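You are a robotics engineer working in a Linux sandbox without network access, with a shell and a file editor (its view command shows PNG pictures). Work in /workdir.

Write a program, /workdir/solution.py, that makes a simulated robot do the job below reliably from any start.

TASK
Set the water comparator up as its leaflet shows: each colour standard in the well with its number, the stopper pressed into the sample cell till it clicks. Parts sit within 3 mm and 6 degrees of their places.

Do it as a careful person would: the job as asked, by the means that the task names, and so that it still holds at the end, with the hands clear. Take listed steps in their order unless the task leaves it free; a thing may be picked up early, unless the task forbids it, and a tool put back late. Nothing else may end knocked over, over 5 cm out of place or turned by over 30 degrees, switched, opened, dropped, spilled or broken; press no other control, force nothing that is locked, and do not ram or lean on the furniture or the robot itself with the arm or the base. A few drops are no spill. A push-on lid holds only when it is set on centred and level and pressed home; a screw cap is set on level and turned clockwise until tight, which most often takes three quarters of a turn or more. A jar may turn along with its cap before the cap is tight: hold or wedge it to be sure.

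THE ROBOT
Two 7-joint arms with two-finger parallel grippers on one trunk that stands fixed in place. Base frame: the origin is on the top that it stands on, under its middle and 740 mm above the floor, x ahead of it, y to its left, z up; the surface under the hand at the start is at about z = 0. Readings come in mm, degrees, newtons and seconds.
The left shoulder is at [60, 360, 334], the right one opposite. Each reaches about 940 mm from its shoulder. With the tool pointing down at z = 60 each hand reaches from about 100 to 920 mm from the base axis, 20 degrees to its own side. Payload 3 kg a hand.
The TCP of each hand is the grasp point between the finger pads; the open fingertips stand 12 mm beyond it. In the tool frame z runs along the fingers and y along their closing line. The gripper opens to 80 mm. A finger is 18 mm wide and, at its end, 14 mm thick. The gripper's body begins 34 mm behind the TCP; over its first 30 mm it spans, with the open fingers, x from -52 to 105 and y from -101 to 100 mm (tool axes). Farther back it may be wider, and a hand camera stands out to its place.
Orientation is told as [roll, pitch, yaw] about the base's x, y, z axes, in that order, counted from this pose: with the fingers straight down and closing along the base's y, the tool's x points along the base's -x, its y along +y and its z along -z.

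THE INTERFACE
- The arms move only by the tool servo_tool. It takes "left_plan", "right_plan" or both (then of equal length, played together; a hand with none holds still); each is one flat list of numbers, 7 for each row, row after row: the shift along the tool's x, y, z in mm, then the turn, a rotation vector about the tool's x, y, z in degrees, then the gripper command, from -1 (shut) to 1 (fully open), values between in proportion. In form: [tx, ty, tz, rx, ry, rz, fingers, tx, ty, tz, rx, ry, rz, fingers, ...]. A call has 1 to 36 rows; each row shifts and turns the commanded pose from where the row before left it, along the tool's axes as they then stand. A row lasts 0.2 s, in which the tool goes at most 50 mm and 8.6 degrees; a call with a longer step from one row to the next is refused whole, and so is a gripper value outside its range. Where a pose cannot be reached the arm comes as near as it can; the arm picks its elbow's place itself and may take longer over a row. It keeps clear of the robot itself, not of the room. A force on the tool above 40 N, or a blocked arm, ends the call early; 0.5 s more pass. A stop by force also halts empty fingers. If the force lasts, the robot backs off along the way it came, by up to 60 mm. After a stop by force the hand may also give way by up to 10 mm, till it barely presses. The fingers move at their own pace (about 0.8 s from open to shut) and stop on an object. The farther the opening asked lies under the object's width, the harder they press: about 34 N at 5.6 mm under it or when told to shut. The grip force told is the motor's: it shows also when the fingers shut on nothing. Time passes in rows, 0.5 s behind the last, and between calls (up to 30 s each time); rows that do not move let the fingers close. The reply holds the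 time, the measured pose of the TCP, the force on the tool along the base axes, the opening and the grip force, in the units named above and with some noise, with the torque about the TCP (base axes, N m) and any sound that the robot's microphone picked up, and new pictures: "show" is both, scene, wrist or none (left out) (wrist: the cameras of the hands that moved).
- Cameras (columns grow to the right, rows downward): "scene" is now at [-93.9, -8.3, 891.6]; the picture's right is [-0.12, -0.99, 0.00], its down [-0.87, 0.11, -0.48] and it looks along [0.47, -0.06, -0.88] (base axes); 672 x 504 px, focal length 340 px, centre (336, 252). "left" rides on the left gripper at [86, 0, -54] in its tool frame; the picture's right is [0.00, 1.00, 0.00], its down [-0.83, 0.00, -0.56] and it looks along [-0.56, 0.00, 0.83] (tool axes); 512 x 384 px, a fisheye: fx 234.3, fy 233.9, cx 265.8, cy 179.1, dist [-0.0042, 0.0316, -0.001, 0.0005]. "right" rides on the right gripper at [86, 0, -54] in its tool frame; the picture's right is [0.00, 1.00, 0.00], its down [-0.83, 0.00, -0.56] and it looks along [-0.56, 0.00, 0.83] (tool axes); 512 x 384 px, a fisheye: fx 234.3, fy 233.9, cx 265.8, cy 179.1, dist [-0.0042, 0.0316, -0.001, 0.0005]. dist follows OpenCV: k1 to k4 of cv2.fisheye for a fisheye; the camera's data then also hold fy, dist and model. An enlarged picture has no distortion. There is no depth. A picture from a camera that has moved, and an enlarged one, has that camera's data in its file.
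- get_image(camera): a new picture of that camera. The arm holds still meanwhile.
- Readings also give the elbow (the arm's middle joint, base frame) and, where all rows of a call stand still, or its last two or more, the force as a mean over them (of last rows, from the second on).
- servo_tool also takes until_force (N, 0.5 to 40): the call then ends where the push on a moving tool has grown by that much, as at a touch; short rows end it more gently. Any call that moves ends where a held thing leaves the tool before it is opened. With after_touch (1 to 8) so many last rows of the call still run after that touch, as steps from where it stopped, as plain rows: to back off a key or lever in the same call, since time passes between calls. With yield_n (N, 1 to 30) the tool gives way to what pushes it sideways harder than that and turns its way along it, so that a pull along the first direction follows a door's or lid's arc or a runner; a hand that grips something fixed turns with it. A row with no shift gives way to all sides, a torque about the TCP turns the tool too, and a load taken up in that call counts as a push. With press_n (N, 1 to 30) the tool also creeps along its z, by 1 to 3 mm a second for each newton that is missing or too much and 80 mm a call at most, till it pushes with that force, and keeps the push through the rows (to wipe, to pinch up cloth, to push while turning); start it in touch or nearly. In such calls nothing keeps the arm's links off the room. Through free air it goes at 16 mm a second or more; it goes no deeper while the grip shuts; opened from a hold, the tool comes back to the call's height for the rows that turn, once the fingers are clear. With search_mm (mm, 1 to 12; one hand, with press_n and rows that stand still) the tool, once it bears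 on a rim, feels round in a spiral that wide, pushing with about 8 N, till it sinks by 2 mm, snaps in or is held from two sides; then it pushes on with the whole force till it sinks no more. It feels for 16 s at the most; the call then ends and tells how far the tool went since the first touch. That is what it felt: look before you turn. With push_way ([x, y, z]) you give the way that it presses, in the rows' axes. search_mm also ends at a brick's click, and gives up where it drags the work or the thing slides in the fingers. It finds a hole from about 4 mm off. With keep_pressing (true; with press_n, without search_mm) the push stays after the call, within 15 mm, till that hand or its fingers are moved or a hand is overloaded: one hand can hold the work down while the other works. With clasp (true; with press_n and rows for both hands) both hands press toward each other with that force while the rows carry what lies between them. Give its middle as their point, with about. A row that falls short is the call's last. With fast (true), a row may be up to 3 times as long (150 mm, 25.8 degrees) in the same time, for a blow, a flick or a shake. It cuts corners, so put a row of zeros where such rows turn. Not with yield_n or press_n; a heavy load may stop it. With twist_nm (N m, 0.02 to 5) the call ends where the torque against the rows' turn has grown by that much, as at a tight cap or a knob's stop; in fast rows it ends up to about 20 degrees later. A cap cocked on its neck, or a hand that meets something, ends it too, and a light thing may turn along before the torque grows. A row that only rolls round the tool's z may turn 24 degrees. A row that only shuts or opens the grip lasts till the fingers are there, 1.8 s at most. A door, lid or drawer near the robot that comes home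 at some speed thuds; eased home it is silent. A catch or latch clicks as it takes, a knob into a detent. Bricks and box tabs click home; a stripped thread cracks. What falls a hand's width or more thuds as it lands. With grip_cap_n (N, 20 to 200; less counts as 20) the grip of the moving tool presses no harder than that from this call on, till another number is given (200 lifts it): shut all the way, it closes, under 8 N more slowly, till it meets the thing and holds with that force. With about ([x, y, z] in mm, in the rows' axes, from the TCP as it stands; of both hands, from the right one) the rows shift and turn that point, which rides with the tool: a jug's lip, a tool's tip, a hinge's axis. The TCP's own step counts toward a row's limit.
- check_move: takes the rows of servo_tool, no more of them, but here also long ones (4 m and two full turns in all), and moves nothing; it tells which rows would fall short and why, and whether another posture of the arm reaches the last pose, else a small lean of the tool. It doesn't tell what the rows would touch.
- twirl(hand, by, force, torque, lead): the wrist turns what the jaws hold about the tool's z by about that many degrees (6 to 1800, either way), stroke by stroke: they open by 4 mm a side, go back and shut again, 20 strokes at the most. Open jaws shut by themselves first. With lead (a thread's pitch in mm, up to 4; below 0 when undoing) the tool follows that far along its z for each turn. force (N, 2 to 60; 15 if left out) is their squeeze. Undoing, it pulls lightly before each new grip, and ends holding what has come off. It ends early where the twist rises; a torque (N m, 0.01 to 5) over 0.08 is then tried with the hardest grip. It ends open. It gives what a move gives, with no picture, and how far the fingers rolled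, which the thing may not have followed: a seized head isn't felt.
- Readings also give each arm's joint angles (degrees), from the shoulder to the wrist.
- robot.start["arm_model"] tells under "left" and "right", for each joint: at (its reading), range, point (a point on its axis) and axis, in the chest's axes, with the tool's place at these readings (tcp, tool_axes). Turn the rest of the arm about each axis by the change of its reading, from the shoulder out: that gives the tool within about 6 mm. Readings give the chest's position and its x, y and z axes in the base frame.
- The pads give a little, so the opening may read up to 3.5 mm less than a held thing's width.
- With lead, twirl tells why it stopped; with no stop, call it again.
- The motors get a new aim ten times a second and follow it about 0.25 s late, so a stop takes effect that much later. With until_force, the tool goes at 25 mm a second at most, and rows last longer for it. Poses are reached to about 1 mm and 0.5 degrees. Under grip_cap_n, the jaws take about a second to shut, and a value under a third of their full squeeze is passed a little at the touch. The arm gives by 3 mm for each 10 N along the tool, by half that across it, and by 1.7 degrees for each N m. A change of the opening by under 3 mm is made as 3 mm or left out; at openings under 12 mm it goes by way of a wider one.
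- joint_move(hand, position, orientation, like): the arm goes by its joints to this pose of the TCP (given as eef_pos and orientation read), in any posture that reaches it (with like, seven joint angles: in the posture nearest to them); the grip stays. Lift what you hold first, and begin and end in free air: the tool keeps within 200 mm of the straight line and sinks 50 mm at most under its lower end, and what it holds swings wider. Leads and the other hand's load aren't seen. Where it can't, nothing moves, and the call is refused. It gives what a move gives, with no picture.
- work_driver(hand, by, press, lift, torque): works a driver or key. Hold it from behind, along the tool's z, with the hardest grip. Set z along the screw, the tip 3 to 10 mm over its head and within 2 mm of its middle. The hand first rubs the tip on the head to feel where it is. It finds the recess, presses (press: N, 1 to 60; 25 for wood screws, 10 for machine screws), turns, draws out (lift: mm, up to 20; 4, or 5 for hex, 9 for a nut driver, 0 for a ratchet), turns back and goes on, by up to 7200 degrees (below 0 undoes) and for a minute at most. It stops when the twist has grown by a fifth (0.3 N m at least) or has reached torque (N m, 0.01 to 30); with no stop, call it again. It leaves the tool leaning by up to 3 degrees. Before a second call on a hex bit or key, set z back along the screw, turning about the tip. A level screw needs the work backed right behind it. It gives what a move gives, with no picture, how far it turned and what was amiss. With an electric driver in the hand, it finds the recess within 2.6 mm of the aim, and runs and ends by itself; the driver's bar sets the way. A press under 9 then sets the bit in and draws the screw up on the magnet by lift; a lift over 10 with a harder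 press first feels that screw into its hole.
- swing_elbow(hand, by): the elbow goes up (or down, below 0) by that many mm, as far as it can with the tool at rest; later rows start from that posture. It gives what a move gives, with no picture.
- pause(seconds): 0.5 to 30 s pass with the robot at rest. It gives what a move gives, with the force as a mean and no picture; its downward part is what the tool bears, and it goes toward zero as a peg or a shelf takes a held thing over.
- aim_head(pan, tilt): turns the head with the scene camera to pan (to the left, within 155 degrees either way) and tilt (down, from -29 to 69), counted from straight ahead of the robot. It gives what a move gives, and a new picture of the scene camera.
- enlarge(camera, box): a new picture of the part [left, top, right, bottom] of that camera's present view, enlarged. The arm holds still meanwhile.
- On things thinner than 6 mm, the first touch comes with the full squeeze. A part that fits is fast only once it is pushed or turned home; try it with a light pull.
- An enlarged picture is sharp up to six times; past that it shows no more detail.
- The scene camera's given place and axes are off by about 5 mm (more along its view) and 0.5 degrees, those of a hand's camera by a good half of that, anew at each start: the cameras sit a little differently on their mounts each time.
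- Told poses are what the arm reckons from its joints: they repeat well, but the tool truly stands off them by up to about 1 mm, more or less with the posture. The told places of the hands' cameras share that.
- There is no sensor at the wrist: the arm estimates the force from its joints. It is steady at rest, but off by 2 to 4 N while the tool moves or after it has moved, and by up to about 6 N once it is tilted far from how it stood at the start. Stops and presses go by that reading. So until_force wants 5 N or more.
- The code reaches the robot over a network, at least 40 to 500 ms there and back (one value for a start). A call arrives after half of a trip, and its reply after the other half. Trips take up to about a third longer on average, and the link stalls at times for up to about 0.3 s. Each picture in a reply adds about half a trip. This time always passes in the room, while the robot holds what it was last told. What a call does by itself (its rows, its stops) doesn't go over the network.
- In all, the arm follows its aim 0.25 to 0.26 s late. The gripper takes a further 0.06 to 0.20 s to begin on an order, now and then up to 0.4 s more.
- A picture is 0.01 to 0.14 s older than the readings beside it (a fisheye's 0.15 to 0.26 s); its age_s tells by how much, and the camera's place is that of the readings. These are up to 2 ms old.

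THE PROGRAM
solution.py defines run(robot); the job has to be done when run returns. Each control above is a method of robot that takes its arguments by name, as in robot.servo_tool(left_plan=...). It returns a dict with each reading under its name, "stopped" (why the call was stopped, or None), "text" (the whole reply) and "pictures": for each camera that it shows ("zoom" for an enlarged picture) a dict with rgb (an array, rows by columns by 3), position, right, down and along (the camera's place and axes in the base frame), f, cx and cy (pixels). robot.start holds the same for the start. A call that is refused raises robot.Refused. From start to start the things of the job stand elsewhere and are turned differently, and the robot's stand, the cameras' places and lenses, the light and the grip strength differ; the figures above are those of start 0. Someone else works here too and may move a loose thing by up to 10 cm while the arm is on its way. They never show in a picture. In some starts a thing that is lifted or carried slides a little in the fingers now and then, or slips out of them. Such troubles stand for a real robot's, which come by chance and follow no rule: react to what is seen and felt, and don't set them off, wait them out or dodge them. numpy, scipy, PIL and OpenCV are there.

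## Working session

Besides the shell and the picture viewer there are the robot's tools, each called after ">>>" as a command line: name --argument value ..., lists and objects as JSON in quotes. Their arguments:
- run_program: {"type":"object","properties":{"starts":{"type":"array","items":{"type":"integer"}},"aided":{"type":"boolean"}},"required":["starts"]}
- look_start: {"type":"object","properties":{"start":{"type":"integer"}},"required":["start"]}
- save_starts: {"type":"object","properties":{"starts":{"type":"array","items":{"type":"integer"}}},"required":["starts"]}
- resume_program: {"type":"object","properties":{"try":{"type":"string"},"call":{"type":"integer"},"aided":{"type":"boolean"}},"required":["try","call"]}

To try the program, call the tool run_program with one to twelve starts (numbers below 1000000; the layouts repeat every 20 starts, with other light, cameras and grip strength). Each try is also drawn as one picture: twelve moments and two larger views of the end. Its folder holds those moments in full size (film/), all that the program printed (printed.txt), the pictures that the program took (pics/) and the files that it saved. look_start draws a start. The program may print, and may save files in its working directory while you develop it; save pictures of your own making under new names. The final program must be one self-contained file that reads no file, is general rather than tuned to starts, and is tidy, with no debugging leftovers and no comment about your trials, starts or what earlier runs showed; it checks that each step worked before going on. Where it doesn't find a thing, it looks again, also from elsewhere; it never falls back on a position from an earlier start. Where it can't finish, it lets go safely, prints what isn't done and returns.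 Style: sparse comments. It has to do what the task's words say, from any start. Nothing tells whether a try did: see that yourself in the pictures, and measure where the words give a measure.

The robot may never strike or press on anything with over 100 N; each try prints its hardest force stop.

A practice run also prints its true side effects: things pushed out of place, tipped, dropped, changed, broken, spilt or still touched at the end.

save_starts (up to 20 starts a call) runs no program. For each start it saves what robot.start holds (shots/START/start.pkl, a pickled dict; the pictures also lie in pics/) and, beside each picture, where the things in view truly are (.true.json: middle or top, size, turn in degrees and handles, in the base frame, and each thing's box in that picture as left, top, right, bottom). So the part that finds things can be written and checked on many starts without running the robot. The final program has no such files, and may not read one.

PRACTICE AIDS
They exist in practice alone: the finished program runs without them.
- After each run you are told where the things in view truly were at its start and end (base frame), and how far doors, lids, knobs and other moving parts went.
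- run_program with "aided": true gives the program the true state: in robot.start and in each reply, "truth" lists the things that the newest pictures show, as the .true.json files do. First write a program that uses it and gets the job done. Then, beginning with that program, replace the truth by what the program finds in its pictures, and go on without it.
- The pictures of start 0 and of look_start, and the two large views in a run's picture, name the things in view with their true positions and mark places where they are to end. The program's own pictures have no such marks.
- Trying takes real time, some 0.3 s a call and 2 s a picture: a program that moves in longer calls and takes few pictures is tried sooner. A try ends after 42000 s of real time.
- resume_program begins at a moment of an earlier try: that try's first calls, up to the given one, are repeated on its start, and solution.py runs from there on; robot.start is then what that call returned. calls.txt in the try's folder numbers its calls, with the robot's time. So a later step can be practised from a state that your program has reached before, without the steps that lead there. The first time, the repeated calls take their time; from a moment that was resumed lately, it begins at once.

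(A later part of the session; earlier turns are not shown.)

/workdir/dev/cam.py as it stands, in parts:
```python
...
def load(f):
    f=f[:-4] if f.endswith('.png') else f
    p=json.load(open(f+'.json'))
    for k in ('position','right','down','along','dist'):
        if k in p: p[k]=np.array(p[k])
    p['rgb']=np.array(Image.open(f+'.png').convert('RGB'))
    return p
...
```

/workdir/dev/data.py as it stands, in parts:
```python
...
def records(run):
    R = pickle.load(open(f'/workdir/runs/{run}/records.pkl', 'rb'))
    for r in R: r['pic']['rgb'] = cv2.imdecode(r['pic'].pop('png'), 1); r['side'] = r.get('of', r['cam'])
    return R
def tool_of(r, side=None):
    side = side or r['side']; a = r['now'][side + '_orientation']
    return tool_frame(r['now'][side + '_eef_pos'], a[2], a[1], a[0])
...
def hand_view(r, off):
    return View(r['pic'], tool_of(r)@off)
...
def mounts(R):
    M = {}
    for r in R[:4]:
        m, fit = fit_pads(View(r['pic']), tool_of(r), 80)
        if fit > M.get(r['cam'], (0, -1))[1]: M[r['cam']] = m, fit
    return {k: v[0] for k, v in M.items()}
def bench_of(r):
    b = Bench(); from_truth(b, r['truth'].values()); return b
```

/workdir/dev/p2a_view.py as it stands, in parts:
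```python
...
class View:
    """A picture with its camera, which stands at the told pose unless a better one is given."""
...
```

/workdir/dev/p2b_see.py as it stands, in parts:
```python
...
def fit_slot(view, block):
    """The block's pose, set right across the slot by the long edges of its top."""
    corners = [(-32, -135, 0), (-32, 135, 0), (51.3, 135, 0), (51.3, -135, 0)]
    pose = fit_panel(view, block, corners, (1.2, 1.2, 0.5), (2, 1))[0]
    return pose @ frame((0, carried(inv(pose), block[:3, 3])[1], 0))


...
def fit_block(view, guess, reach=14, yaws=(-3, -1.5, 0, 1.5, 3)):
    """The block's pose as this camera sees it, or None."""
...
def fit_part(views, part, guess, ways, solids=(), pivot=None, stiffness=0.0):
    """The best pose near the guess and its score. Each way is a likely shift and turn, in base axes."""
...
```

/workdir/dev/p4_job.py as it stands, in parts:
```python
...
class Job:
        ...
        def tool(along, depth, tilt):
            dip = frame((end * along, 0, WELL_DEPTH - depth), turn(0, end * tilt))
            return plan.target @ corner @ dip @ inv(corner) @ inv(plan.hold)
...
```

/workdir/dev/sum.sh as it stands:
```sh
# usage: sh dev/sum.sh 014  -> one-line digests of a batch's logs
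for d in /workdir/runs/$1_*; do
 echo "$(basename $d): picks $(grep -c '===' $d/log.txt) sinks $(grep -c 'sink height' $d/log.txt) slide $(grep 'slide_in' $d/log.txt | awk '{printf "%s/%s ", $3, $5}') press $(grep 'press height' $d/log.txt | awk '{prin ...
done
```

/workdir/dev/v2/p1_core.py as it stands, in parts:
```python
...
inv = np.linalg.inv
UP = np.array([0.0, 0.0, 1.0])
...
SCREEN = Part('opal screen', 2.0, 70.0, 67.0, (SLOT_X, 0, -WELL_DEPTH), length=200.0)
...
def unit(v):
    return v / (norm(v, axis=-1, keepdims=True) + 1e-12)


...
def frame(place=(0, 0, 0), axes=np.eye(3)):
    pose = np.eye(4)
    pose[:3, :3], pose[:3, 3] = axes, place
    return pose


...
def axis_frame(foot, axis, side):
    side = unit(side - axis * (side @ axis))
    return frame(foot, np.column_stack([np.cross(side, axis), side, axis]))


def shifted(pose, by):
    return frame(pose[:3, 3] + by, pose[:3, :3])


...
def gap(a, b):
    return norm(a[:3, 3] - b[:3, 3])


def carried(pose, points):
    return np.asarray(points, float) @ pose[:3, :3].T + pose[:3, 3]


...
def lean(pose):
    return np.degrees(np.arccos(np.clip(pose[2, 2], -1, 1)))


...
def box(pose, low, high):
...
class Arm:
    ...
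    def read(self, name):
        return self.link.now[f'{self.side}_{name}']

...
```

>>> run_program --starts '[209,210,201,43,24,25,59,213]' --aided true

```text
start 209: the program ran to its end; ended at 383 s after 174 calls; force stops 0; side effects: none; picture: runs/023_start209/film.png
truly, at the start (base frame, mm): orange colour standard middle [367.0, 247.0, 49.0], turned -90.0 degrees; yellow colour standard middle [292.0, 295.0, 49.0], turned -90.0 degrees; green colour standard middle [367.0, 199.0, 49.0], turned -90.0 degrees; teal colour standard middle [292.0, 199.0, 49.0], turned -90.0 degrees; blue colour standard middle [367.0, 295.0, 49.0], turned -90.0 degrees; purple colour standard middle [292.0, 247.0, 49.0], turned -90.0 degrees; sample cell middle [282.0, -349.0, 43.0], turned -40.0 degrees; opal screen middle [442.0, -200.0, 47.0], turned -90.0 degrees; cell stopper middle [373.0, -325.0, 22.0], turned 137.0 degrees; comparator leaflet middle [598.0, -69.0, 133.0], turned -92.0 degrees; comparator block middle [314.0, 0.0, 32.0], turned -90.0 degrees; blue parts board middle [347.0, 0.0, 18.0], turned -90.0 degrees
truly, at the end (base frame, mm): orange colour standard middle [304.0, 116.0, 61.0], turned -90.0 degrees; yellow colour standard middle [304.0, 79.0, 61.0], turned -89.0 degrees; green colour standard middle [304.0, 43.0, 61.0], turned -90.0 degrees; teal colour standard middle [304.0, -42.0, 61.0], turned -90.0 degrees; blue colour standard middle [304.0, -79.0, 61.0], turned -78.0 degrees; purple colour standard middle [304.0, -116.0, 61.0], turned -90.0 degrees; sample cell middle [304.0, 0.0, 55.0], turned -41.0 degrees; opal screen middle [345.0, -1.0, 59.0], turned -90.0 degrees; cell stopper middle [304.0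, 0.0, 88.0], turned 136.0 degrees
the comparator is set up

start 210: the program ran to its end; ended at 387 s after 174 calls; force stops 0; side effects: none; picture: runs/023_start210/film.png
truly, at the start (base frame, mm): orange colour standard middle [367.0, 347.0, 49.0], turned -90.0 degrees; yellow colour standard middle [292.0, 395.0, 49.0], turned -90.0 degrees; green colour standard middle [367.0, 299.0, 49.0], turned -90.0 degrees; teal colour standard middle [292.0, 299.0, 49.0], turned -90.0 degrees; blue colour standard middle [367.0, 395.0, 49.0], turned -90.0 degrees; purple colour standard middle [292.0, 347.0, 49.0], turned -90.0 degrees; sample cell middle [236.0, -130.0, 43.0], turned 103.0 degrees; opal screen middle [442.0, -100.0, 47.0], turned -90.0 degrees; cell stopper middle [393.0, -209.0, 22.0], turned -7.0 degrees; comparator leaflet middle [612.0, 71.0, 133.0], turned -85.0 degrees; blue work t-shirt middle [355.0, 667.0, 44.0], its own corners (two of the hem, then the upper outer ends) [[450.0, 677.0, 5.0], [345.0, 648.0, 2.0], [435.0, 797.0, 12.0], [425.0, 608.0, 1.0]], the middle of its top edge [244.0, 700.0, 5.0], 12% lying open; comparator block middle [314.0, 100.0, 32.0], turned -90.0 degrees; blue parts board middle [347.0, 100.0, 18.0], turned -90.0 degrees
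truly, at the end (base frame, mm): orange colour standard middle [304.0, 216.0, 61.0], turned -90.0 degrees; yellow colour standard middle [304.0, 179.0, 61.0], turned -90.0 degrees; green colour standard middle [304.0, 142.0, 61.0], turned -91.0 degrees; teal colour standard middle [304.0, 58.0, 61.0], turned -90.0 degrees; blue colour standard middle [304.0, 21.0, 61.0], turned -88.0 degrees; purple colour standard middle [304.0, -16.0, 61.0], turned -90.0 degrees; sample cell middle [304.0, 100.0, 55.0], turned 102.0 degrees; opal screen middle [345.0, 101.0, 59.0], turned -90.0 degrees; cell stopper middle [304.0, 100.0, 88.0], turned 83.0 degrees
the comparator is set up

start 201: the program ran to its end; ended at 362 s after 177 calls; force stops 0; side effects: none; picture: runs/023_start201/film.png
truly, at the start (base frame, mm): orange colour standard middle [367.0, 247.0, 49.0], turned -90.0 degrees; yellow colour standard middle [292.0, 295.0, 49.0], turned -90.0 degrees; green colour standard middle [367.0, 199.0, 49.0], turned -90.0 degrees; teal colour standard middle [292.0, 199.0, 49.0], turned -90.0 degrees; blue colour standard middle [367.0, 295.0, 49.0], turned -90.0 degrees; purple colour standard middle [292.0, 247.0, 49.0], turned -90.0 degrees; sample cell middle [199.0, -124.0, 31.0], turned 48.0 degrees; opal screen middle [442.0, -200.0, 47.0], turned -90.0 degrees; cell stopper middle [336.0, -309.0, 22.0], turned 38.0 degrees; comparator leaflet middle [609.0, -29.0, 133.0], turned -94.0 degrees; blue work t-shirt middle [355.0, 567.0, 44.0], its own corners (two of the hem, then the upper outer ends) [[450.0, 577.0, 5.0], [345.0, 548.0, 2.0], [435.0, 697.0, 12.0], [425.0, 508.0, 1.0]], the middle of its top edge [244.0, 600.0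, 5.0], 12% lying open
truly, at the end (base frame, mm): orange colour standard middle [304.0, 116.0, 61.0], turned -90.0 degrees; yellow colour standard middle [304.0, 79.0, 61.0], turned -90.0 degrees; green colour standard middle [304.0, 42.0, 61.0], turned -90.0 degrees; teal colour standard middle [304.0, -42.0, 61.0], turned -90.0 degrees; blue colour standard middle [304.0, -79.0, 61.0], turned -88.0 degrees; purple colour standard middle [304.0, -116.0, 61.0], turned -90.0 degrees; sample cell middle [304.0, 0.0, 55.0], turned 47.0 degrees; opal screen middle [345.0, 0.0, 59.0], turned -90.0 degrees; cell stopper middle [304.0, 0.0, 88.0], turned 37.0 degrees
the comparator is set up

start 43: the program ran to its end; ended at 463 s after 202 calls; force stops 0; side effects: none; picture: runs/023_start43/film.png
truly, at the start (base frame, mm): orange colour standard middle [367.0, 197.0, 49.0], turned -90.0 degrees; yellow colour standard middle [292.0, 245.0, 49.0], turned -90.0 degrees; green colour standard middle [367.0, 149.0, 49.0], turned -90.0 degrees; teal colour standard middle [292.0, 149.0, 49.0], turned -90.0 degrees; blue colour standard middle [367.0, 245.0, 49.0], turned -90.0 degrees; purple colour standard middle [292.0, 197.0, 49.0], turned -90.0 degrees; sample cell middle [226.0, -281.0, 43.0], turned -61.0 degrees; opal screen middle [442.0, -250.0, 47.0], turned -90.0 degrees; cell stopper middle [409.0, -286.0, 22.0], turned -134.0 degrees; comparator leaflet middle [607.0, -106.0, 133.0], turned -92.0 degrees; comparator block middle [314.0, -50.0, 32.0], turned -90.0 degrees; blue parts board middle [347.0, -50.0, 18.0], turned -90.0 degrees; blue work t-shirt middle [355.0, 517.0, 44.0], its own corners (two of the hem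, then the upper outer ends) [[450.0, 527.0, 5.0], [345.0, 498.0, 2.0], [435.0, 647.0, 12.0], [425.0, 458.0, 1.0]], the middle of its top edge [244.0, 550.0, 5.0], 12% lying open
truly, at the end (base frame, mm): orange colour standard middle [304.0, 66.0, 61.0], turned -90.0 degrees; yellow colour standard middle [304.0, 29.0, 61.0], turned -90.0 degrees; green colour standard middle [304.0, -8.0, 61.0], turned -91.0 degrees; teal colour standard middle [304.0, -92.0, 61.0], turned -91.0 degrees; blue colour standard middle [304.0, -129.0, 61.0], turned -90.0 degrees; purple colour standard middle [304.0, -166.0, 61.0], turned -90.0 degrees; sample cell middle [304.0, -50.0, 55.0], turned -60.0 degrees; opal screen middle [345.0, -50.0, 59.0], turned -90.0 degrees; cell stopper middle [304.0, -50.0, 88.0], turned 62.0 degrees
the green standard slipped out of the fingers; looking again
the comparator is set up

start 24: the program ran to its end; ended at 472 s after 184 calls; force stops 0; side effects: none; picture: runs/023_start24/film.png
truly, at the start (base frame, mm): orange colour standard middle [367.0, 197.0, 49.0], turned -90.0 degrees; yellow colour standard middle [292.0, 245.0, 49.0], turned -90.0 degrees; green colour standard middle [367.0, 149.0, 49.0], turned -90.0 degrees; teal colour standard middle [292.0, 149.0, 49.0], turned -90.0 degrees; blue colour standard middle [367.0, 245.0, 49.0], turned -90.0 degrees; purple colour standard middle [292.0, 197.0, 49.0], turned -90.0 degrees; sample cell middle [285.0, -274.0, 43.0], turned 89.0 degrees; opal screen middle [442.0, -250.0, 47.0], turned -90.0 degrees; cell stopper middle [397.0, -353.0, 22.0], turned 46.0 degrees; comparator leaflet middle [619.0, -32.0, 133.0], turned -92.0 degrees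; comparator block middle [314.0, -50.0, 32.0], turned -90.0 degrees; blue parts board middle [347.0, -50.0, 18.0], turned -90.0 degrees; blue work t-shirt middle [355.0, 517.0, 44.0], its own corners (two of the hem, then the upper outer ends) [[450.0, 527.0, 5.0], [345.0, 498.0, 2.0], [435.0, 647.0, 12.0], [425.0, 458.0, 1.0]], the middle of its top edge [244.0, 550.0, 5.0], 12% lying open
truly, at the end (base frame, mm): orange colour standard middle [304.0, 66.0, 61.0], turned -90.0 degrees; yellow colour standard middle [304.0, 29.0, 61.0], turned -90.0 degrees; green colour standard middle [304.0, -8.0, 61.0], turned -90.0 degrees; teal colour standard middle [304.0, -92.0, 61.0], turned -90.0 degrees; blue colour standard middle [304.0, -129.0, 61.0], turned -91.0 degrees; purple colour standard middle [304.0, -166.0, 61.0], turned -89.0 degrees; sample cell middle [304.0, -50.0, 55.0], turned 89.0 degrees; opal screen middle [345.0, -51.0, 59.0], turned -90.0 degrees; cell stopper middle [304.0, -50.0, 88.0], turned -150.0 degrees
the comparator is set up

start 25: the program ran to its end; ended at 540 s after 234 calls; force stops 0; side effects: none; picture: runs/023_start25/film.png
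truly, at the start (base frame, mm): orange colour standard middle [367.0, 297.0, 49.0], turned -90.0 degrees; yellow colour standard middle [292.0, 345.0, 49.0], turned -90.0 degrees; green colour standard middle [367.0, 249.0, 49.0], turned -90.0 degrees; teal colour standard middle [292.0, 249.0, 49.0], turned -90.0 degrees; blue colour standard middle [367.0, 345.0, 49.0], turned -90.0 degrees; purple colour standard middle [292.0, 297.0, 49.0], turned -90.0 degrees; sample cell middle [270.0, -145.0, 43.0], turned -80.0 degrees; opal screen middle [442.0, -150.0, 47.0], turned -90.0 degrees; cell stopper middle [345.0, -214.0, 22.0], turned -172.0 degrees; comparator leaflet middle [600.0, -16.0, 133.0], turned -90.0 degrees; blue work t-shirt middle [355.0, 617.0, 44.0], its own corners (two of the hem, then the upper outer ends) [[450.0, 627.0, 5.0], [345.0, 598.0, 2.0], [435.0, 747.0, 12.0], [425.0, 558.0, 1.0]], the middle of its top edge [244.0, 650.0, 5.0], 12% lying open; comparator block middle [314.0, 50.0, 32.0], turned -90.0 degrees
truly, at the end (base frame, mm): orange colour standard middle [304.0, 166.0, 61.0], turned -89.0 degrees; yellow colour standard middle [304.0, 129.0, 61.0], turned -89.0 degrees; green colour standard middle [304.0, 92.0, 61.0], turned -89.0 degrees; teal colour standard middle [304.0, 8.0, 61.0], turned -90.0 degrees; blue colour standard middle [304.0, -29.0, 61.0], turned -93.0 degrees; purple colour standard middle [304.0, -66.0, 61.0], turned -90.0 degrees; sample cell middle [304.0, 50.0, 55.0], turned -79.0 degrees; opal screen middle [345.0, 49.0, 59.0], turned -90.0 degrees; cell stopper middle [304.0, 50.0, 88.0], turned -171.0 degrees
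the opal screen slipped out of the fingers; looking again
the comparator is set up

start 59: the program ran to its end; ended at 385 s after 172 calls; force stops 0; side effects: none; picture: runs/023_start59/film.png
truly, at the start (base frame, mm): orange colour standard middle [367.0, 197.0, 49.0], turned -90.0 degrees; yellow colour standard middle [292.0, 245.0, 49.0], turned -90.0 degrees; green colour standard middle [367.0, 149.0, 49.0], turned -90.0 degrees; teal colour standard middle [292.0, 149.0, 49.0], turned -90.0 degrees; blue colour standard middle [367.0, 245.0, 49.0], turned -90.0 degrees; purple colour standard middle [292.0, 197.0, 49.0], turned -90.0 degrees; sample cell middle [319.0, -415.0, 31.0], turned 120.0 degrees; opal screen middle [442.0, -250.0, 47.0], turned -90.0 degrees; cell stopper middle [393.0, -368.0, 22.0], turned 121.0 degrees; comparator leaflet middle [626.0, -62.0, 133.0], turned -92.0 degrees; comparator block middle [314.0, -50.0, 32.0], turned -90.0 degrees
truly, at the end (base frame, mm): orange colour standard middle [304.0, 66.0, 61.0], turned -90.0 degrees; yellow colour standard middle [304.0, 29.0, 61.0], turned -91.0 degrees; green colour standard middle [304.0, -8.0, 61.0], turned -90.0 degrees; teal colour standard middle [304.0, -92.0, 61.0], turned -90.0 degrees; blue colour standard middle [304.0, -129.0, 61.0], turned -89.0 degrees; purple colour standard middle [304.0, -166.0, 61.0], turned -90.0 degrees; sample cell middle [304.0, -50.0, 55.0], turned -164.0 degrees; opal screen middle [345.0, -51.0, 59.0], turned -90.0 degrees; cell stopper middle [304.0, -50.0, 88.0], turned 121.0 degrees
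the comparator is set up

start 213: the program ran to its end; ended at 526 s after 215 calls; force stops 0; side effects: none; picture: runs/023_start213/film.png
truly, at the start (base frame, mm): orange colour standard middle [367.0, 247.0, 49.0], turned -90.0 degrees; yellow colour standard middle [292.0, 295.0, 49.0], turned -90.0 degrees; green colour standard middle [367.0, 199.0, 49.0], turned -90.0 degrees; teal colour standard middle [292.0, 199.0, 49.0], turned -90.0 degrees; blue colour standard middle [367.0, 295.0, 49.0], turned -90.0 degrees; purple colour standard middle [292.0, 247.0, 49.0], turned -90.0 degrees; sample cell middle [173.0, -112.0, 12.0], turned 95.0 degrees; opal screen middle [442.0, -200.0, 47.0], turned -90.0 degrees; cell stopper middle [358.0, -326.0, 22.0], turned 91.0 degrees; comparator leaflet middle [622.0, 85.0, 133.0], turned -93.0 degrees; comparator block middle [314.0, 0.0, 32.0], turned -90.0 degrees; blue parts board middle [347.0, 0.0, 18.0], turned -90.0 degrees; blue work t-shirt middle [355.0, 568.0, 44.0], its own corners (two of the hem, then the upper outer ends) [[449.0, 577.0, 5.0], [344.0, 548.0, 2.0], [435.0, 697.0, 12.0], [424.0, 508.0, 1.0]], the middle of its top edge [244.0, 600.0, 5.0], 12% lying open
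truly, at the end (base frame, mm): orange colour standard middle [304.0, 117.0, 61.0], turned -90.0 degrees; yellow colour standard middle [304.0, 79.0, 61.0], turned -90.0 degrees; green colour standard middle [304.0, 42.0, 61.0], turned -90.0 degrees; teal colour standard middle [304.0, -42.0, 61.0], turned -91.0 degrees; blue colour standard middle [304.0, -79.0, 61.0], turned -91.0 degrees; purple colour standard middle [304.0, -116.0, 61.0], turned -90.0 degrees; sample cell middle [304.0, 0.0, 55.0], turned -167.0 degrees; opal screen middle [345.0, 0.0, 59.0], turned -90.0 degrees; cell stopper middle [304.0, 0.0, 88.0], turned 91.0 degrees
the comparator is set up
```

```bash
cd /workdir; sh dev/sum.sh 023; grep number_turn runs/023_*/log.txt
```

```text
023_start201: picks 9 sinks 7 slide True/1.7  press 0.2  short 0 search 0 limit 0 push 0 j3 0 |  1 the comparator is set up;
023_start209: picks 9 sinks 7 slide True/3.4  press 0.5  short 0 search 0 limit 0 push 0 j3 0 |  1 the comparator is set up;
023_start210: picks 9 sinks 7 slide True/0.6  press -0.0  short 0 search 0 limit 0 push 0 j3 4 |  1 the comparator is set up;
023_start213: picks 11 sinks 7 slide True/6.5  press 0.5  short 0 search 0 limit 0 push 0 j3 6 |  1 the comparator is set up;
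023_start24: picks 9 sinks 7 slide True/8.0  press 0.2  short 0 search 0 limit 0 push 0 j3 0 |  1 the comparator is set up;
023_start25: picks 10 sinks 7 slide False/24.8 False/39.6 True/0.8  press -0.7  short 0 search 0 limit 0 push 0 j3 0 |  1 the comparator is set up; 1 the opal screen slipped out of the fingers; looking again;
023_start43: picks 10 sinks 7 slide True/0.2  press -2.2  short 0 search 0 limit 0 push 0 j3 4 |  1 the comparator is set up; 1 the green standard slipped out of the fingers; looking again;
023_start59: picks 9 sinks 7 slide True/0.9  press -1.5  short 0 search 0 limit 0 push 0 j3 0 |  1 the comparator is set up;
runs/023_start201/log.txt:  [35] number_turn 6 true yaw -81.0 
runs/023_start209/log.txt:  [23] number_turn 4 true yaw -89.0 
runs/023_start209/log.txt:  [39] number_turn 6 true yaw -83.0 
runs/023_start25/log.txt:  [35] number_turn -8 true yaw -99.0 
runs/023_start59/log.txt:  [35] number_turn 6 true yaw -83.0 
```

```bash
cd /workdir; grep -A14 '=== blue' runs/023_start209/log.txt | cut -c1-170; for s in 24 213 25; do echo; grep -A70 '=== opal' runs/023_start$s/log.txt | cut -c1-170; done
```

```text
  [32] choose === blue standard w16 right [ 0. 12.  0.] > [ 0. 12.] slack 18.0 to [304.1 -79.1  60. ] lean 0 #115 
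  [33] search blue standard [367.4 295.3  49. ] lean 0 fit 0.97 err [0.4 0.3 0. ] ax 0 
      #118 servo_tool 262.2 right [366.9, 294.7, 80.1] F [-1.1, 0.0, -0.6] w 34.4 
      #120 servo_tool 264.6 right [368.2, 295.7, 79.7] F [-1.0, -0.1, -1.0] w 15.8 
  [35] block [303.8  -0.3  50.8] 0.08 
  [35] in_hand moved [-0.  -0.   1.1] 0.1deg err [ 0.3 -0.2 -0.3] ax 0
      #124 servo_tool 279.7 right [304.8, -78.8, 91.8] F [-0.9, -0.7, -0.8] w 15.4 ['stopped in row 19 (right hand): the force on the tool changed by as much as was asked
  [35] sink height 0.5 
      #125 servo_tool 280.7 right [304.8, -78.8, 91.8] F [-1.1, -0.7, -1.2] w 23.4 
  [36] check blue standard [-0.   0.2  0.6] done True 
  [36] choose === purple standard w16 right [ 0. 12.  0.] > [ 0. 12.] slack 18.0 to [ 304.  -116.3   59.8] lean 0 #127 
  [37] search purple standard [291.7 246.5  49. ] lean 0 fit 0.96 err [-0.3 -0.5  0. ] ax 0 
      #130 servo_tool 291.9 right [290.4, 246.3, 79.8] F [-1.1, -0.5, -0.8] w 34.2 
      #132 servo_tool 294.4 right [291.6, 246.3, 79.7] F [-0.8, 0.3, -0.9] w 15.8 
  [39] block [303.5  -0.3  50.9] 0.10 

  [40] choose === opal screen w4 left [-90.   0.   0.] > [-90.   0.] slack 18.0 to [344.4 -50.2  57.9] lean 0 #159 
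  [41] search opal screen [ 442. -251.   47.] lean 0 fit 1.10 err [-0. -1.  0.] ax 0 
      #162 servo_tool 426.2 left [441.3, -251.1, 78.4] F [1.1, 0.1, 0.6] w 21.7 
      #164 servo_tool 429.4 left [442.3, -250.0, 79.4] F [0.8, 0.4, 1.3] w 3.5 
  [45] in_hand moved [ 1.9 -0.   1.5] 1.3deg err [0.6 0.6 7. ] ax 1
      #172 servo_tool 448.4 left [345.0, -50.6, 106.7] F [1.0, 2.9, 1.0] w 3.1 
      #173 servo_tool 450.4 left [345.3, -50.9, 99.9] F [-0.6, -0.3, 1.2] w 3.1 ['stopped in row 6 (left hand): the force on the tool changed by as much as was asked; the
  [45] slide_in True height 8.0 
      #174 servo_tool 452.3 left [345.3, -51.4, 100.0] F [-0.8, -0.5, 0.6] w 11.2 
  [46] check opal screen [-0.  -0.3  8. ] done True 
  [50] overview board [347.3 -50.2] block [304.3 -50.1  51.8] -0.08 
  [50] take_stock missing [] done 9 (4s)
the comparator is set up

  [55] choose === opal screen w4 left [-90.   0.   0.] > [-90.   0.] slack 18.0 to [344.6   0.2  59.2] lean 0 #191 
  [56] search opal screen [ 441.9 -200.1   47. ] lean 0 fit 1.09 err [-0.1 -0.1  0. ] ax 0 
      #194 servo_tool 489.2 left [441.5, -199.8, 79.1] F [0.6, 0.5, -0.8] w 21.8 
      #196 servo_tool 491.5 left [442.2, -200.1, 79.3] F [0.2, -1.4, -0.4] w 3.6 
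  [60] in_hand moved [-0.3  0.  -0.4] 0.1deg err [-0.1 -0.1  0.5] ax 0
      #203 servo_tool 506.8 left [344.9, -0.2, 105.7] F [0.4, 0.4, -0.7] w 3.2 
      #204 servo_tool 509.0 left [345.2, -0.6, 97.5] F [-0.6, 0.3, 4.8] w 3.2 ['stopped in row 8 (left hand): the force on the tool changed by as much as was asked; the c
  [60] slide_in True height 6.5 
      #205 servo_tool 510.5 left [345.3, 0.3, 97.4] F [1.3, -0.1, -1.2] w 11.2 
  [61] check opal screen [ 0.4 -0.7  6.5] done True 
  [65] overview board [346.6  -0.3] block [303.6   0.4  51.7] 0.04 
  [65] take_stock missing [] done 9 (4s)
the comparator is set up

  [41] choose === opal screen w4 right [91.  0.  0.] > [90.  0.] slack 18.0 to [344.1  50.   57.8] lean 0 #149 
  [42] search opal screen [ 444.3 -146.9   47. ] lean 0 fit 0.90 err [2.3 3.1 0. ] ax 0 
      #152 servo_tool 349.1 right [445.1, -149.7, 78.6] F [-0.6, -0.1, -0.4] w 22.6 
      #154 servo_tool 351.9 right [443.4, -149.8, 79.6] F [-5.0, 0.3, -0.9] w 3.7 
  [46] in_hand moved [1.6 0.  0.8] 0.0deg err [-0.7 -1.  11.2] ax 0
      #162 servo_tool 368.9 right [346.3, 51.7, 115.1] F [0.6, -0.3, -0.5] w 3.2 ['stopped in row 25 (right hand): the force on the tool changed by as much as was asked; 
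  [46] slide_in False height 24.8 
  [49] in_hand moved [11.1 -0.  -1.8] 10.6deg err [-4.4 -1.2 11.5] ax 14
  [52] in_hand moved [-0.8  0.   0.6] 0.3deg err [-1.6 -2.1 10.8] ax 3
      #171 servo_tool 382.8 right [345.9, 50.1, 129.6] F [-2.2, 1.4, -1.7] w 3.1 ['stopped in row 9 (right hand): the force on the tool changed by as much as was asked; t
  [52] slide_in False height 39.6 
  [55] in_hand moved [-2.   0.   7.3] 2.7deg err [-0.5 -1.   3.4] ax 4
      #176 servo_tool 389.0 right [335.9, 49.3, 140.6] F [-1.4, -0.4, -0.9] w 0.0 ['stopped in row 4 (right hand): the held thing left the tool; the commanded pose is now
the opal screen slipped out of the fingers; looking again
  [60] overview board [344.8  49.3] block [303.9  49.8  51.5] 0.18 
  [60] search opal screen [343.7  50.7  72.2] lean 8 fit 1.04 err [  7.7  -0.3 -14.8] ax 8 
  [60] take_stock missing [] done 8 (4s)
  [63] circle [343.7  50.7  72.2] 3 views 
  [63] study 3 views opal screen [336.2  50.3  87. ] lean 0 fit 1.03 err [ 0.2 -0.7  0. ] ax 0 (32s)
  [63] choose === opal screen w4 right [91.  0.  0.] > [90.  0.] slack 18.0 to [344.4  49.9  58.5] lean 0 #211 
      #214 servo_tool 503.6 right [336.3, 50.7, 119.2] F [-0.7, 0.7, -1.3] w 21.7 
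      #216 servo_tool 506.1 right [336.3, 50.8, 119.2] F [-1.2, 0.7, -0.6] w 3.6 
  [68] in_hand moved [-0.8 -0.  -0. ] 0.1deg err [-0.6  0.6  0.2] ax 1
      #222 servo_tool 518.4 right [345.4, 49.2, 105.9] F [-1.0, -0.8, -0.9] w 3.6 
      #223 servo_tool 522.0 right [345.5, 49.6, 91.5] F [0.5, -1.3, -0.2] w 3.6 ['stopped in row 12 (right hand): the force on the tool changed by as much as was asked; t
  [68] slide_in True height 0.8 
      #224 servo_tool 523.1 right [345.5, 49.6, 91.4] F [0.1, -0.8, -0.7] w 10.6 
  [69] check opal screen [-0.   0.4  0.8] done True 
  [73] overview board [345.3  49.7] block [303.9  49.8  51.5] 0.18 
  [73] take_stock missing [] done 9 
the comparator is set up
```

```bash
cd /workdir
cat > dev/t43.py <<'E'
exec(open('/workdir/dev/data.py').read())
import os
cases=[]
for d in sorted(sum([glob.glob(f'/workdir/runs/{n}_*') for n in ('016','020','021','022','023')],[])):
    run=os.path.basename(d)
    try: R=records(run)
    except Exception: continue
    M=mounts(R); n=0
    for i,r in enumerate(R[:-2]):
        if r['cam'] not in('left','right') or not 2<r['now'][r['cam']+'_grip_width']<5 or R[i+1]['cam']!='scene' or R[i+2]['cam']!='zoom': continue
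        n+=1
        if n>2: continue
        T=tool_of(r); b=bench_of(R[i+2]); P=b.parts[SCREEN]
        # last block fit by a hand, as the program had it
        blk=None
        for q in R[i-1::-1]:
            if q['cam'] in M and q['now'][q['cam']+'_grip_width']>10:
                blk=fit_block(hand_view(q,M[q['cam']]),b.block)
                if blk is not None and gap(tool_of(q),b.block)<190: break
        side=View(R[i+2]['pic']); hb=fit_block(side,blk,110,range(-30,31,3))
        if hb is None: print('no block',run); continue
        blk=fit_slot(hand_view(r,M[r['cam']]),blk)
        cases.append(dict(run=run,i=i,pic=R[i+2]['pic'],pose=blk@inv(hb)@side.pose,tool=T,true=P,side=r['cam']))
pickle.dump(cases,open('/workdir/pics/scr.pkl','wb')); print(len(cases))
for c in cases:
    h=inv(c['tool'])@c['true']; top=carried(h,(0,0,70)); print(c['run'],c['side'],top,'%.1f'%lean(c['true']))
E
time python3 dev/t43.py | awk '{printf "%s | ", $0} NR%3==0{print ""}'
```

```text
43 | 016_start22 left [-1.8 -0.2 -2.3] 0.0 | 016_start24 left [ 0.6  0.  -1.6] 0.0 | 
016_start25 right [-0.4   0.51 -2.4 ] 0.0 | 016_start29 left [-1.32  0.29 -3.69] 1.0 | 016_start32 left [ 1.3  -0.41 -2.8 ] 0.0 | 
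016_start33 left [-1.41  0.18 -3.29] 1.0 | 016_start34 right [ 1.61 -0.38 -2.5 ] 0.0 | 016_start35 left [-0.61 -0.   -3.  ] 0.0 | 
016_start37 left [ 0.31 -1.01 -1.9 ] 1.0 | 016_start38 left [-0.1  0.2 -3.7] 0.0 | 020_start100 left [-0.1 -0.5 -2.8] 0.0 | 
020_start103 left [ 0.39  0.1  -3.2 ] 0.0 | 020_start105 right [-0.21  0.4  -2.8 ] 0.0 | 020_start109 right [-25.39   0.46  -2.58] 1.0 | 
020_start113 right [-24.88   0.29  67.14] 180.0 | 020_start114 right [ 1.69  0.31 -3.8 ] 0.0 | 020_start117 left [-0.01 -0.82 -2.9 ] 0.0 | 
021_start120 left [-1.48 -0.28 -3.2 ] 1.0 | 021_start122 left [-2.41  0.29 -3.29] 0.0 | 021_start123 left [-1.42  0.11 -3.19] 0.0 | 
021_start124 left [-0.6  -0.48 -3.2 ] 0.0 | 021_start126 left [ 0.49 -0.92 -3.2 ] 0.0 | 021_start127 right [ 0.19 -0.6  -3.6 ] 0.0 | 
021_start130 right [-1.01 -0.9  -3.4 ] 0.0 | 021_start131 left [-1.   -0.11 -3.4 ] 0.0 | 021_start133 left [ 0.31  0.09 -3.8 ] 0.0 | 
021_start136 right [ 0.71  0.12 -3.7 ] 0.0 | 022_start201 left [-0.99 -0.91 -2.9 ] 0.0 | 022_start206 left [-1.6  0.9 -3.2] 0.0 | 
022_start209 left [ 0.19 -0.72  3.31] 1.0 | 022_start209 left [-0.49 -0.51  2.61] 1.0 | 022_start210 right [-0.99 -0.21 -3.2 ] 0.0 | 
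022_start213 left [-0.9  0.  -2.7] 0.0 | 022_start217 left [ 0.3   0.71 -2.6 ] 0.0 | 023_start201 left [-0.69 -1.32 -3.5 ] 0.0 | 
023_start209 left [0.1 0.  0. ] 0.0 | 023_start210 right [ 0.4   0.71 -3.4 ] 0.0 | 023_start213 left [ 0.3  -0.01 -2.7 ] 0.0 | 
023_start24 left [ 0.03 -0.76  6.01] 0.0 | 023_start25 right [ 0.3  -0.77  8.7 ] 0.0 | 023_start25 right [4.53 1.59 8.31] 10.0 | 
023_start43 left [-0.21 -0.81 -3.1 ] 1.0 | 023_start59 left [-0.71  0.   -3.59] 1.0 | 
real	0m56.749s
user	0m56.663s
sys	0m0.690s
```

```bash
cd /workdir; sed -n 148,158p runs/023_start25/calls.txt | cut -c1-200; echo; grep -n '=== opal' runs/016_start25/log.txt | cut -c1-140; sed -n 145,158p runs/016_start25/calls.txt | cut -c1-200; grep -n -A3 'def grip' runs/016_start25/solution.py; grep -A7 '=== opal' runs/016_start25/log.txt | cut -c1-140
```

```text
148 339.4 s servo_tool
149 340.1 s check_move
150 344.2 s servo_tool
151 345.6 s servo_tool
152 349.1 s servo_tool
153 350.6 s servo_tool
154 351.9 s servo_tool
155 353.8 s servo_tool
156 357.6 s servo_tool
157 357.9 s get_image
158 358.3 s enlarge

81:  [40] choose === opal screen right [90.  0.] > [90.  0.] slack 18.0 to [344.2  50.   58.3] lean 0 #138 
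145 324.3 s servo_tool
146 324.6 s get_image
147 324.9 s enlarge
148 327.2 s servo_tool
149 328.4 s servo_tool
150 333.3 s servo_tool
151 336.7 s servo_tool
152 338.4 s servo_tool
153 340.7 s servo_tool
154 342.8 s servo_tool
155 344.9 s servo_tool
156 347.1 s joint_move
157 349.7 s joint_move
158 352.4 s joint_move
454:    def grip(self, opening):
455-        self.fingers = opening / 40 - 1
456-        return self.play([self.pose])
457-
  [40] choose === opal screen right [90.  0.] > [90.  0.] slack 18.0 to [344.2  50.   58.3] lean 0 #138 
  [41] best opal screen n1 [ 444.  -152.7   47. ] lean 0 fit 0.91 err [ 2.  -2.7 -0. ] ax 0 
      #141 servo_tool 315.9 right [443.8, -149.4, 78.3] F [-0.4, 1.6, -2.1] w 22.6 
  [42] best opal screen n1 [ 444.2 -149.9   47. ] lean 0 fit 0.77 err [ 2.2  0.1 -0. ] ax 0 
  [45] in_hand moved [ 0.8  0.  -0.5] 0.3deg err [ 0.4 -0.8  0.4] ax 0
      #150 servo_tool 333.3 right [345.4, 50.9, 107.7] F [-2.8, 1.0, 0.6] w 3.6 
      #151 servo_tool 336.7 right [345.5, 50.5, 91.7] F [-1.9, 2.1, -0.2] w 3.6 ['stopped in row 13 (right hand): the force on the tool chan
  [45] slide_in True height 1.2 
```

```bash
cd /workdir; sed -n 139,145p runs/016_start25/calls.txt | cut -c1-200; cat > dev/t45.py <<'E'
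import pickle,glob,os,numpy as np
for n in ('016','020','021','022','023'):
    out=[]
    for d in sorted(glob.glob(f'/workdir/runs/{n}_*')):
        R=pickle.load(open(d+'/records.pkl','rb'))
        f=[(r['now'][r['cam']+'_grip_force'],r['now'][r['cam']+'_grip_width']) for r in R if r['cam'] in('left','right') and 2<r['now'][r['cam']+'_grip_width']<17]
        s=[x for x in f if x[1]<5]; c=[x for x in f if x[1]>14 and x[0]>8]
        out.append(f"{d.split('start')[1]}: {np.median([x[0] for x in c]):.0f}/{s[0][0] if s else 0:.0f}N w{s[0][1] if s else 0}")
    print(n,'; '.join(out))
E
python3 dev/t45.py
```

```text
139 311.2 s servo_tool
140 312.4 s servo_tool
141 315.9 s servo_tool
142 317.3 s servo_tool
143 318.6 s servo_tool
144 320.5 s servo_tool
145 324.3 s servo_tool
016 22: 40/40N w3.4; 24: 38/38N w3.5; 25: 25/26N w3.6; 29: 33/33N w3.6; 32: 40/40N w3.5; 33: 43/44N w3.3; 34: 37/37N w3.4; 35: 45/45N w3.5; 37: 32/32N w3.4; 38: 26/25N w3.7
020 100: 35/35N w3.4; 103: 38/39N w3.3; 105: 29/29N w3.4; 106: 33/0N w0; 109: 30/30N w3.5; 113: 31/31N w3.4; 114: 39/39N w3.4; 117: 41/41N w3.4
021 120: 39/39N w3.3; 122: 37/37N w3.4; 123: 32/32N w3.4; 124: 36/36N w3.6; 126: 28/27N w3.4; 127: 29/29N w3.6; 130: 35/35N w3.5; 131: 32/33N w3.4; 133: 33/33N w3.4; 136: 35/36N w3.5
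022 201: 41/41N w3.4; 206: 36/36N w3.6; 209: 39/40N w3.4; 210: 44/44N w3.4; 213: 36/36N w3.6; 217: 33/33N w3.6
023 201: 41/41N w3.4; 209: 39/40N w3.4; 210: 45/44N w3.4; 213: 36/36N w3.6; 24: 38/38N w3.1; 25: 25/24N w3.1; 43: 30/30N w3.6; 59: 26/26N w3.6
```

```bash
cd /workdir; cat > dev/t44.py <<'E'
exec(open('/workdir/dev/data.py').read())
C=[c for c in pickle.load(open('/workdir/pics/scr.pkl','rb')) if lean(c['true'])<5]
def in_hand(view, tool, hold, far, spread, doubts, stiff=0.012):
    held = tool @ hold
    ways = np.zeros((5, 6))
    ways[0, :3], ways[1, :3], ways[2, 3:], ways[3, :3], ways[4, 3:] = UP, tool[:3, 0], tool[:3, 1], tool[:3, 1], UP
    hidden = [box(held @ frame((-55 * far, 0, 0)), (-100, -20, -20), (100, 20, 100))]
    for doubt in doubts:
        scaled = (ways * np.array(doubt)[:, None]) * np.array(spread)[:, None]
        pose, fit = fit_part([view], SCREEN, held, scaled, hidden, tool[:3, 3], stiff)
        if fit > 0.6: break
    h = inv(tool) @ pose; flat=(1,0,1)
    return axis_frame(h[:3, 3] * flat, unit(h[:3, 2] * flat), hold[:3, 1]), fit
rng=np.random.default_rng(0); noise=rng.normal(0,1.5,len(C))
def test(spread,doubts=((1,)*5,(2.5,3,8,1,1))):
  for slide in (0,6,12):
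    E=[]
    for c,nz in zip(C,noise):
        T,P=c['tool'],c['true']; P=axis_frame(P[:3,3],UP,P[:3,1]) if lean(P)<2 else P
        h=inv(T)@shifted(P,slide*UP+nz*P[:3,0]); flat=(1,0,1); h=axis_frame(h[:3,3]*flat,unit(h[:3,2]*flat),np.array([0,np.sign(h[1,1]),0]))
        far=np.sign(P[1,0])*(-1 if c['side']=='left' else 1)
        h2,fit=in_hand(View(c['pic'],c['pose']),T,h,far,spread,doubts)
        d=carried(inv(P)@T@h2,[(100*far,0,0),(-100*far,0,0)])
        E.append((far*d[0,0]-100,d[0,2],d[1,2],fit))
    E=np.array(E); print(spread,slide,'mean',E.mean(0),'sd',E.std(0),'max',abs(E).max(0)[:3],'minfit %.2f'%E[:,3].min(),flush=True)
for s in eval(sys.argv[1]): test(s)
E
(python3 dev/t44.py "[(1,3,1.2,.8,.3),(3,3,1.2,.8,.3),(4,3,1.2,.5,.3)]" > /tmp/a.txt &  python3 dev/t44.py "[(5,3,.8,.8,.3),(4,3,.8,.4,.2),(6,3,.6,.5,.2)]" > /tmp/b.txt; wait); cat /tmp/a.txt /tmp/b.txt
```

```text
(1, 3, 1.2, 0.8, 0.3) 0 mean [-0.25  0.14 -0.04  0.9 ] sd [0.92 0.87 0.5  0.1 ] max [4.2  2.77 1.06] minfit 0.67
(1, 3, 1.2, 0.8, 0.3) 6 mean [-1.33  3.84  6.07  0.81] sd [0.91 1.15 0.98 0.1 ] max [3.65 6.59 7.79] minfit 0.60
(1, 3, 1.2, 0.8, 0.3) 12 mean [-1.45  8.11 11.34  0.67] sd [0.82 2.86 2.82 0.07] max [ 4.12 11.6  20.74] minfit 0.52
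(3, 3, 1.2, 0.8, 0.3) 0 mean [-0.29  0.23  0.1   0.9 ] sd [0.83 1.3  1.02 0.09] max [3.25 4.03 2.08] minfit 0.68
(3, 3, 1.2, 0.8, 0.3) 6 mean [-0.76  1.73  2.75  0.87] sd [0.8  1.51 1.63 0.1 ] max [2.76 7.21 8.39] minfit 0.61
(3, 3, 1.2, 0.8, 0.3) 12 mean [-1.08  3.41  5.05  0.77] sd [0.87 2.01 2.34 0.08] max [ 2.46  9.18 10.42] minfit 0.61
(4, 3, 1.2, 0.5, 0.3) 0 mean [-0.31  0.36  0.23  0.91] sd [0.83 1.52 1.21 0.09] max [3.03 5.   2.47] minfit 0.68
(4, 3, 1.2, 0.5, 0.3) 6 mean [-0.56  1.05  1.76  0.88] sd [0.81 1.67 1.84 0.1 ] max [2.47 6.9  7.81] minfit 0.61
(4, 3, 1.2, 0.5, 0.3) 12 mean [-0.8   1.89  3.21  0.8 ] sd [0.87 1.8  1.87 0.1 ] max [2.69 6.94 8.18] minfit 0.60
(5, 3, 0.8, 0.8, 0.3) 0 mean [-0.29  0.17  0.17  0.9 ] sd [0.86 1.33 1.37 0.1 ] max [3.43 3.07 3.73] minfit 0.68
(5, 3, 0.8, 0.8, 0.3) 6 mean [-0.44  1.05  1.28  0.88] sd [0.89 1.64 1.77 0.1 ] max [2.95 6.38 7.32] minfit 0.62
(5, 3, 0.8, 0.8, 0.3) 12 mean [-0.66  1.66  2.38  0.84] sd [0.96 1.72 1.81 0.1 ] max [3.23 6.88 8.08] minfit 0.60
(4, 3, 0.8, 0.4, 0.2) 0 mean [-0.33  0.41  0.34  0.9 ] sd [0.82 1.55 1.29 0.09] max [2.76 4.85 2.88] minfit 0.68
(4, 3, 0.8, 0.4, 0.2) 6 mean [-0.49  0.97  1.42  0.88] sd [0.78 1.75 1.81 0.1 ] max [2.41 6.87 7.54] minfit 0.62
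(4, 3, 0.8, 0.4, 0.2) 12 mean [-0.69  1.5   2.5   0.8 ] sd [0.82 1.75 1.66 0.1 ] max [2.73 6.36 8.02] minfit 0.60
(6, 3, 0.6, 0.5, 0.2) 0 mean [-0.31  0.3   0.29  0.9 ] sd [0.83 1.59 1.53 0.1 ] max [2.93 5.16 5.23] minfit 0.68
(6, 3, 0.6, 0.5, 0.2) 6 mean [-0.4   0.74  0.89  0.89] sd [0.83 1.81 2.01 0.1 ] max [2.54 6.75 7.22] minfit 0.62
(6, 3, 0.6, 0.5, 0.2) 12 mean [-0.51  1.06  1.57  0.85] sd [0.85 1.78 2.   0.1 ] max [2.35 6.42 7.37] minfit 0.61
```

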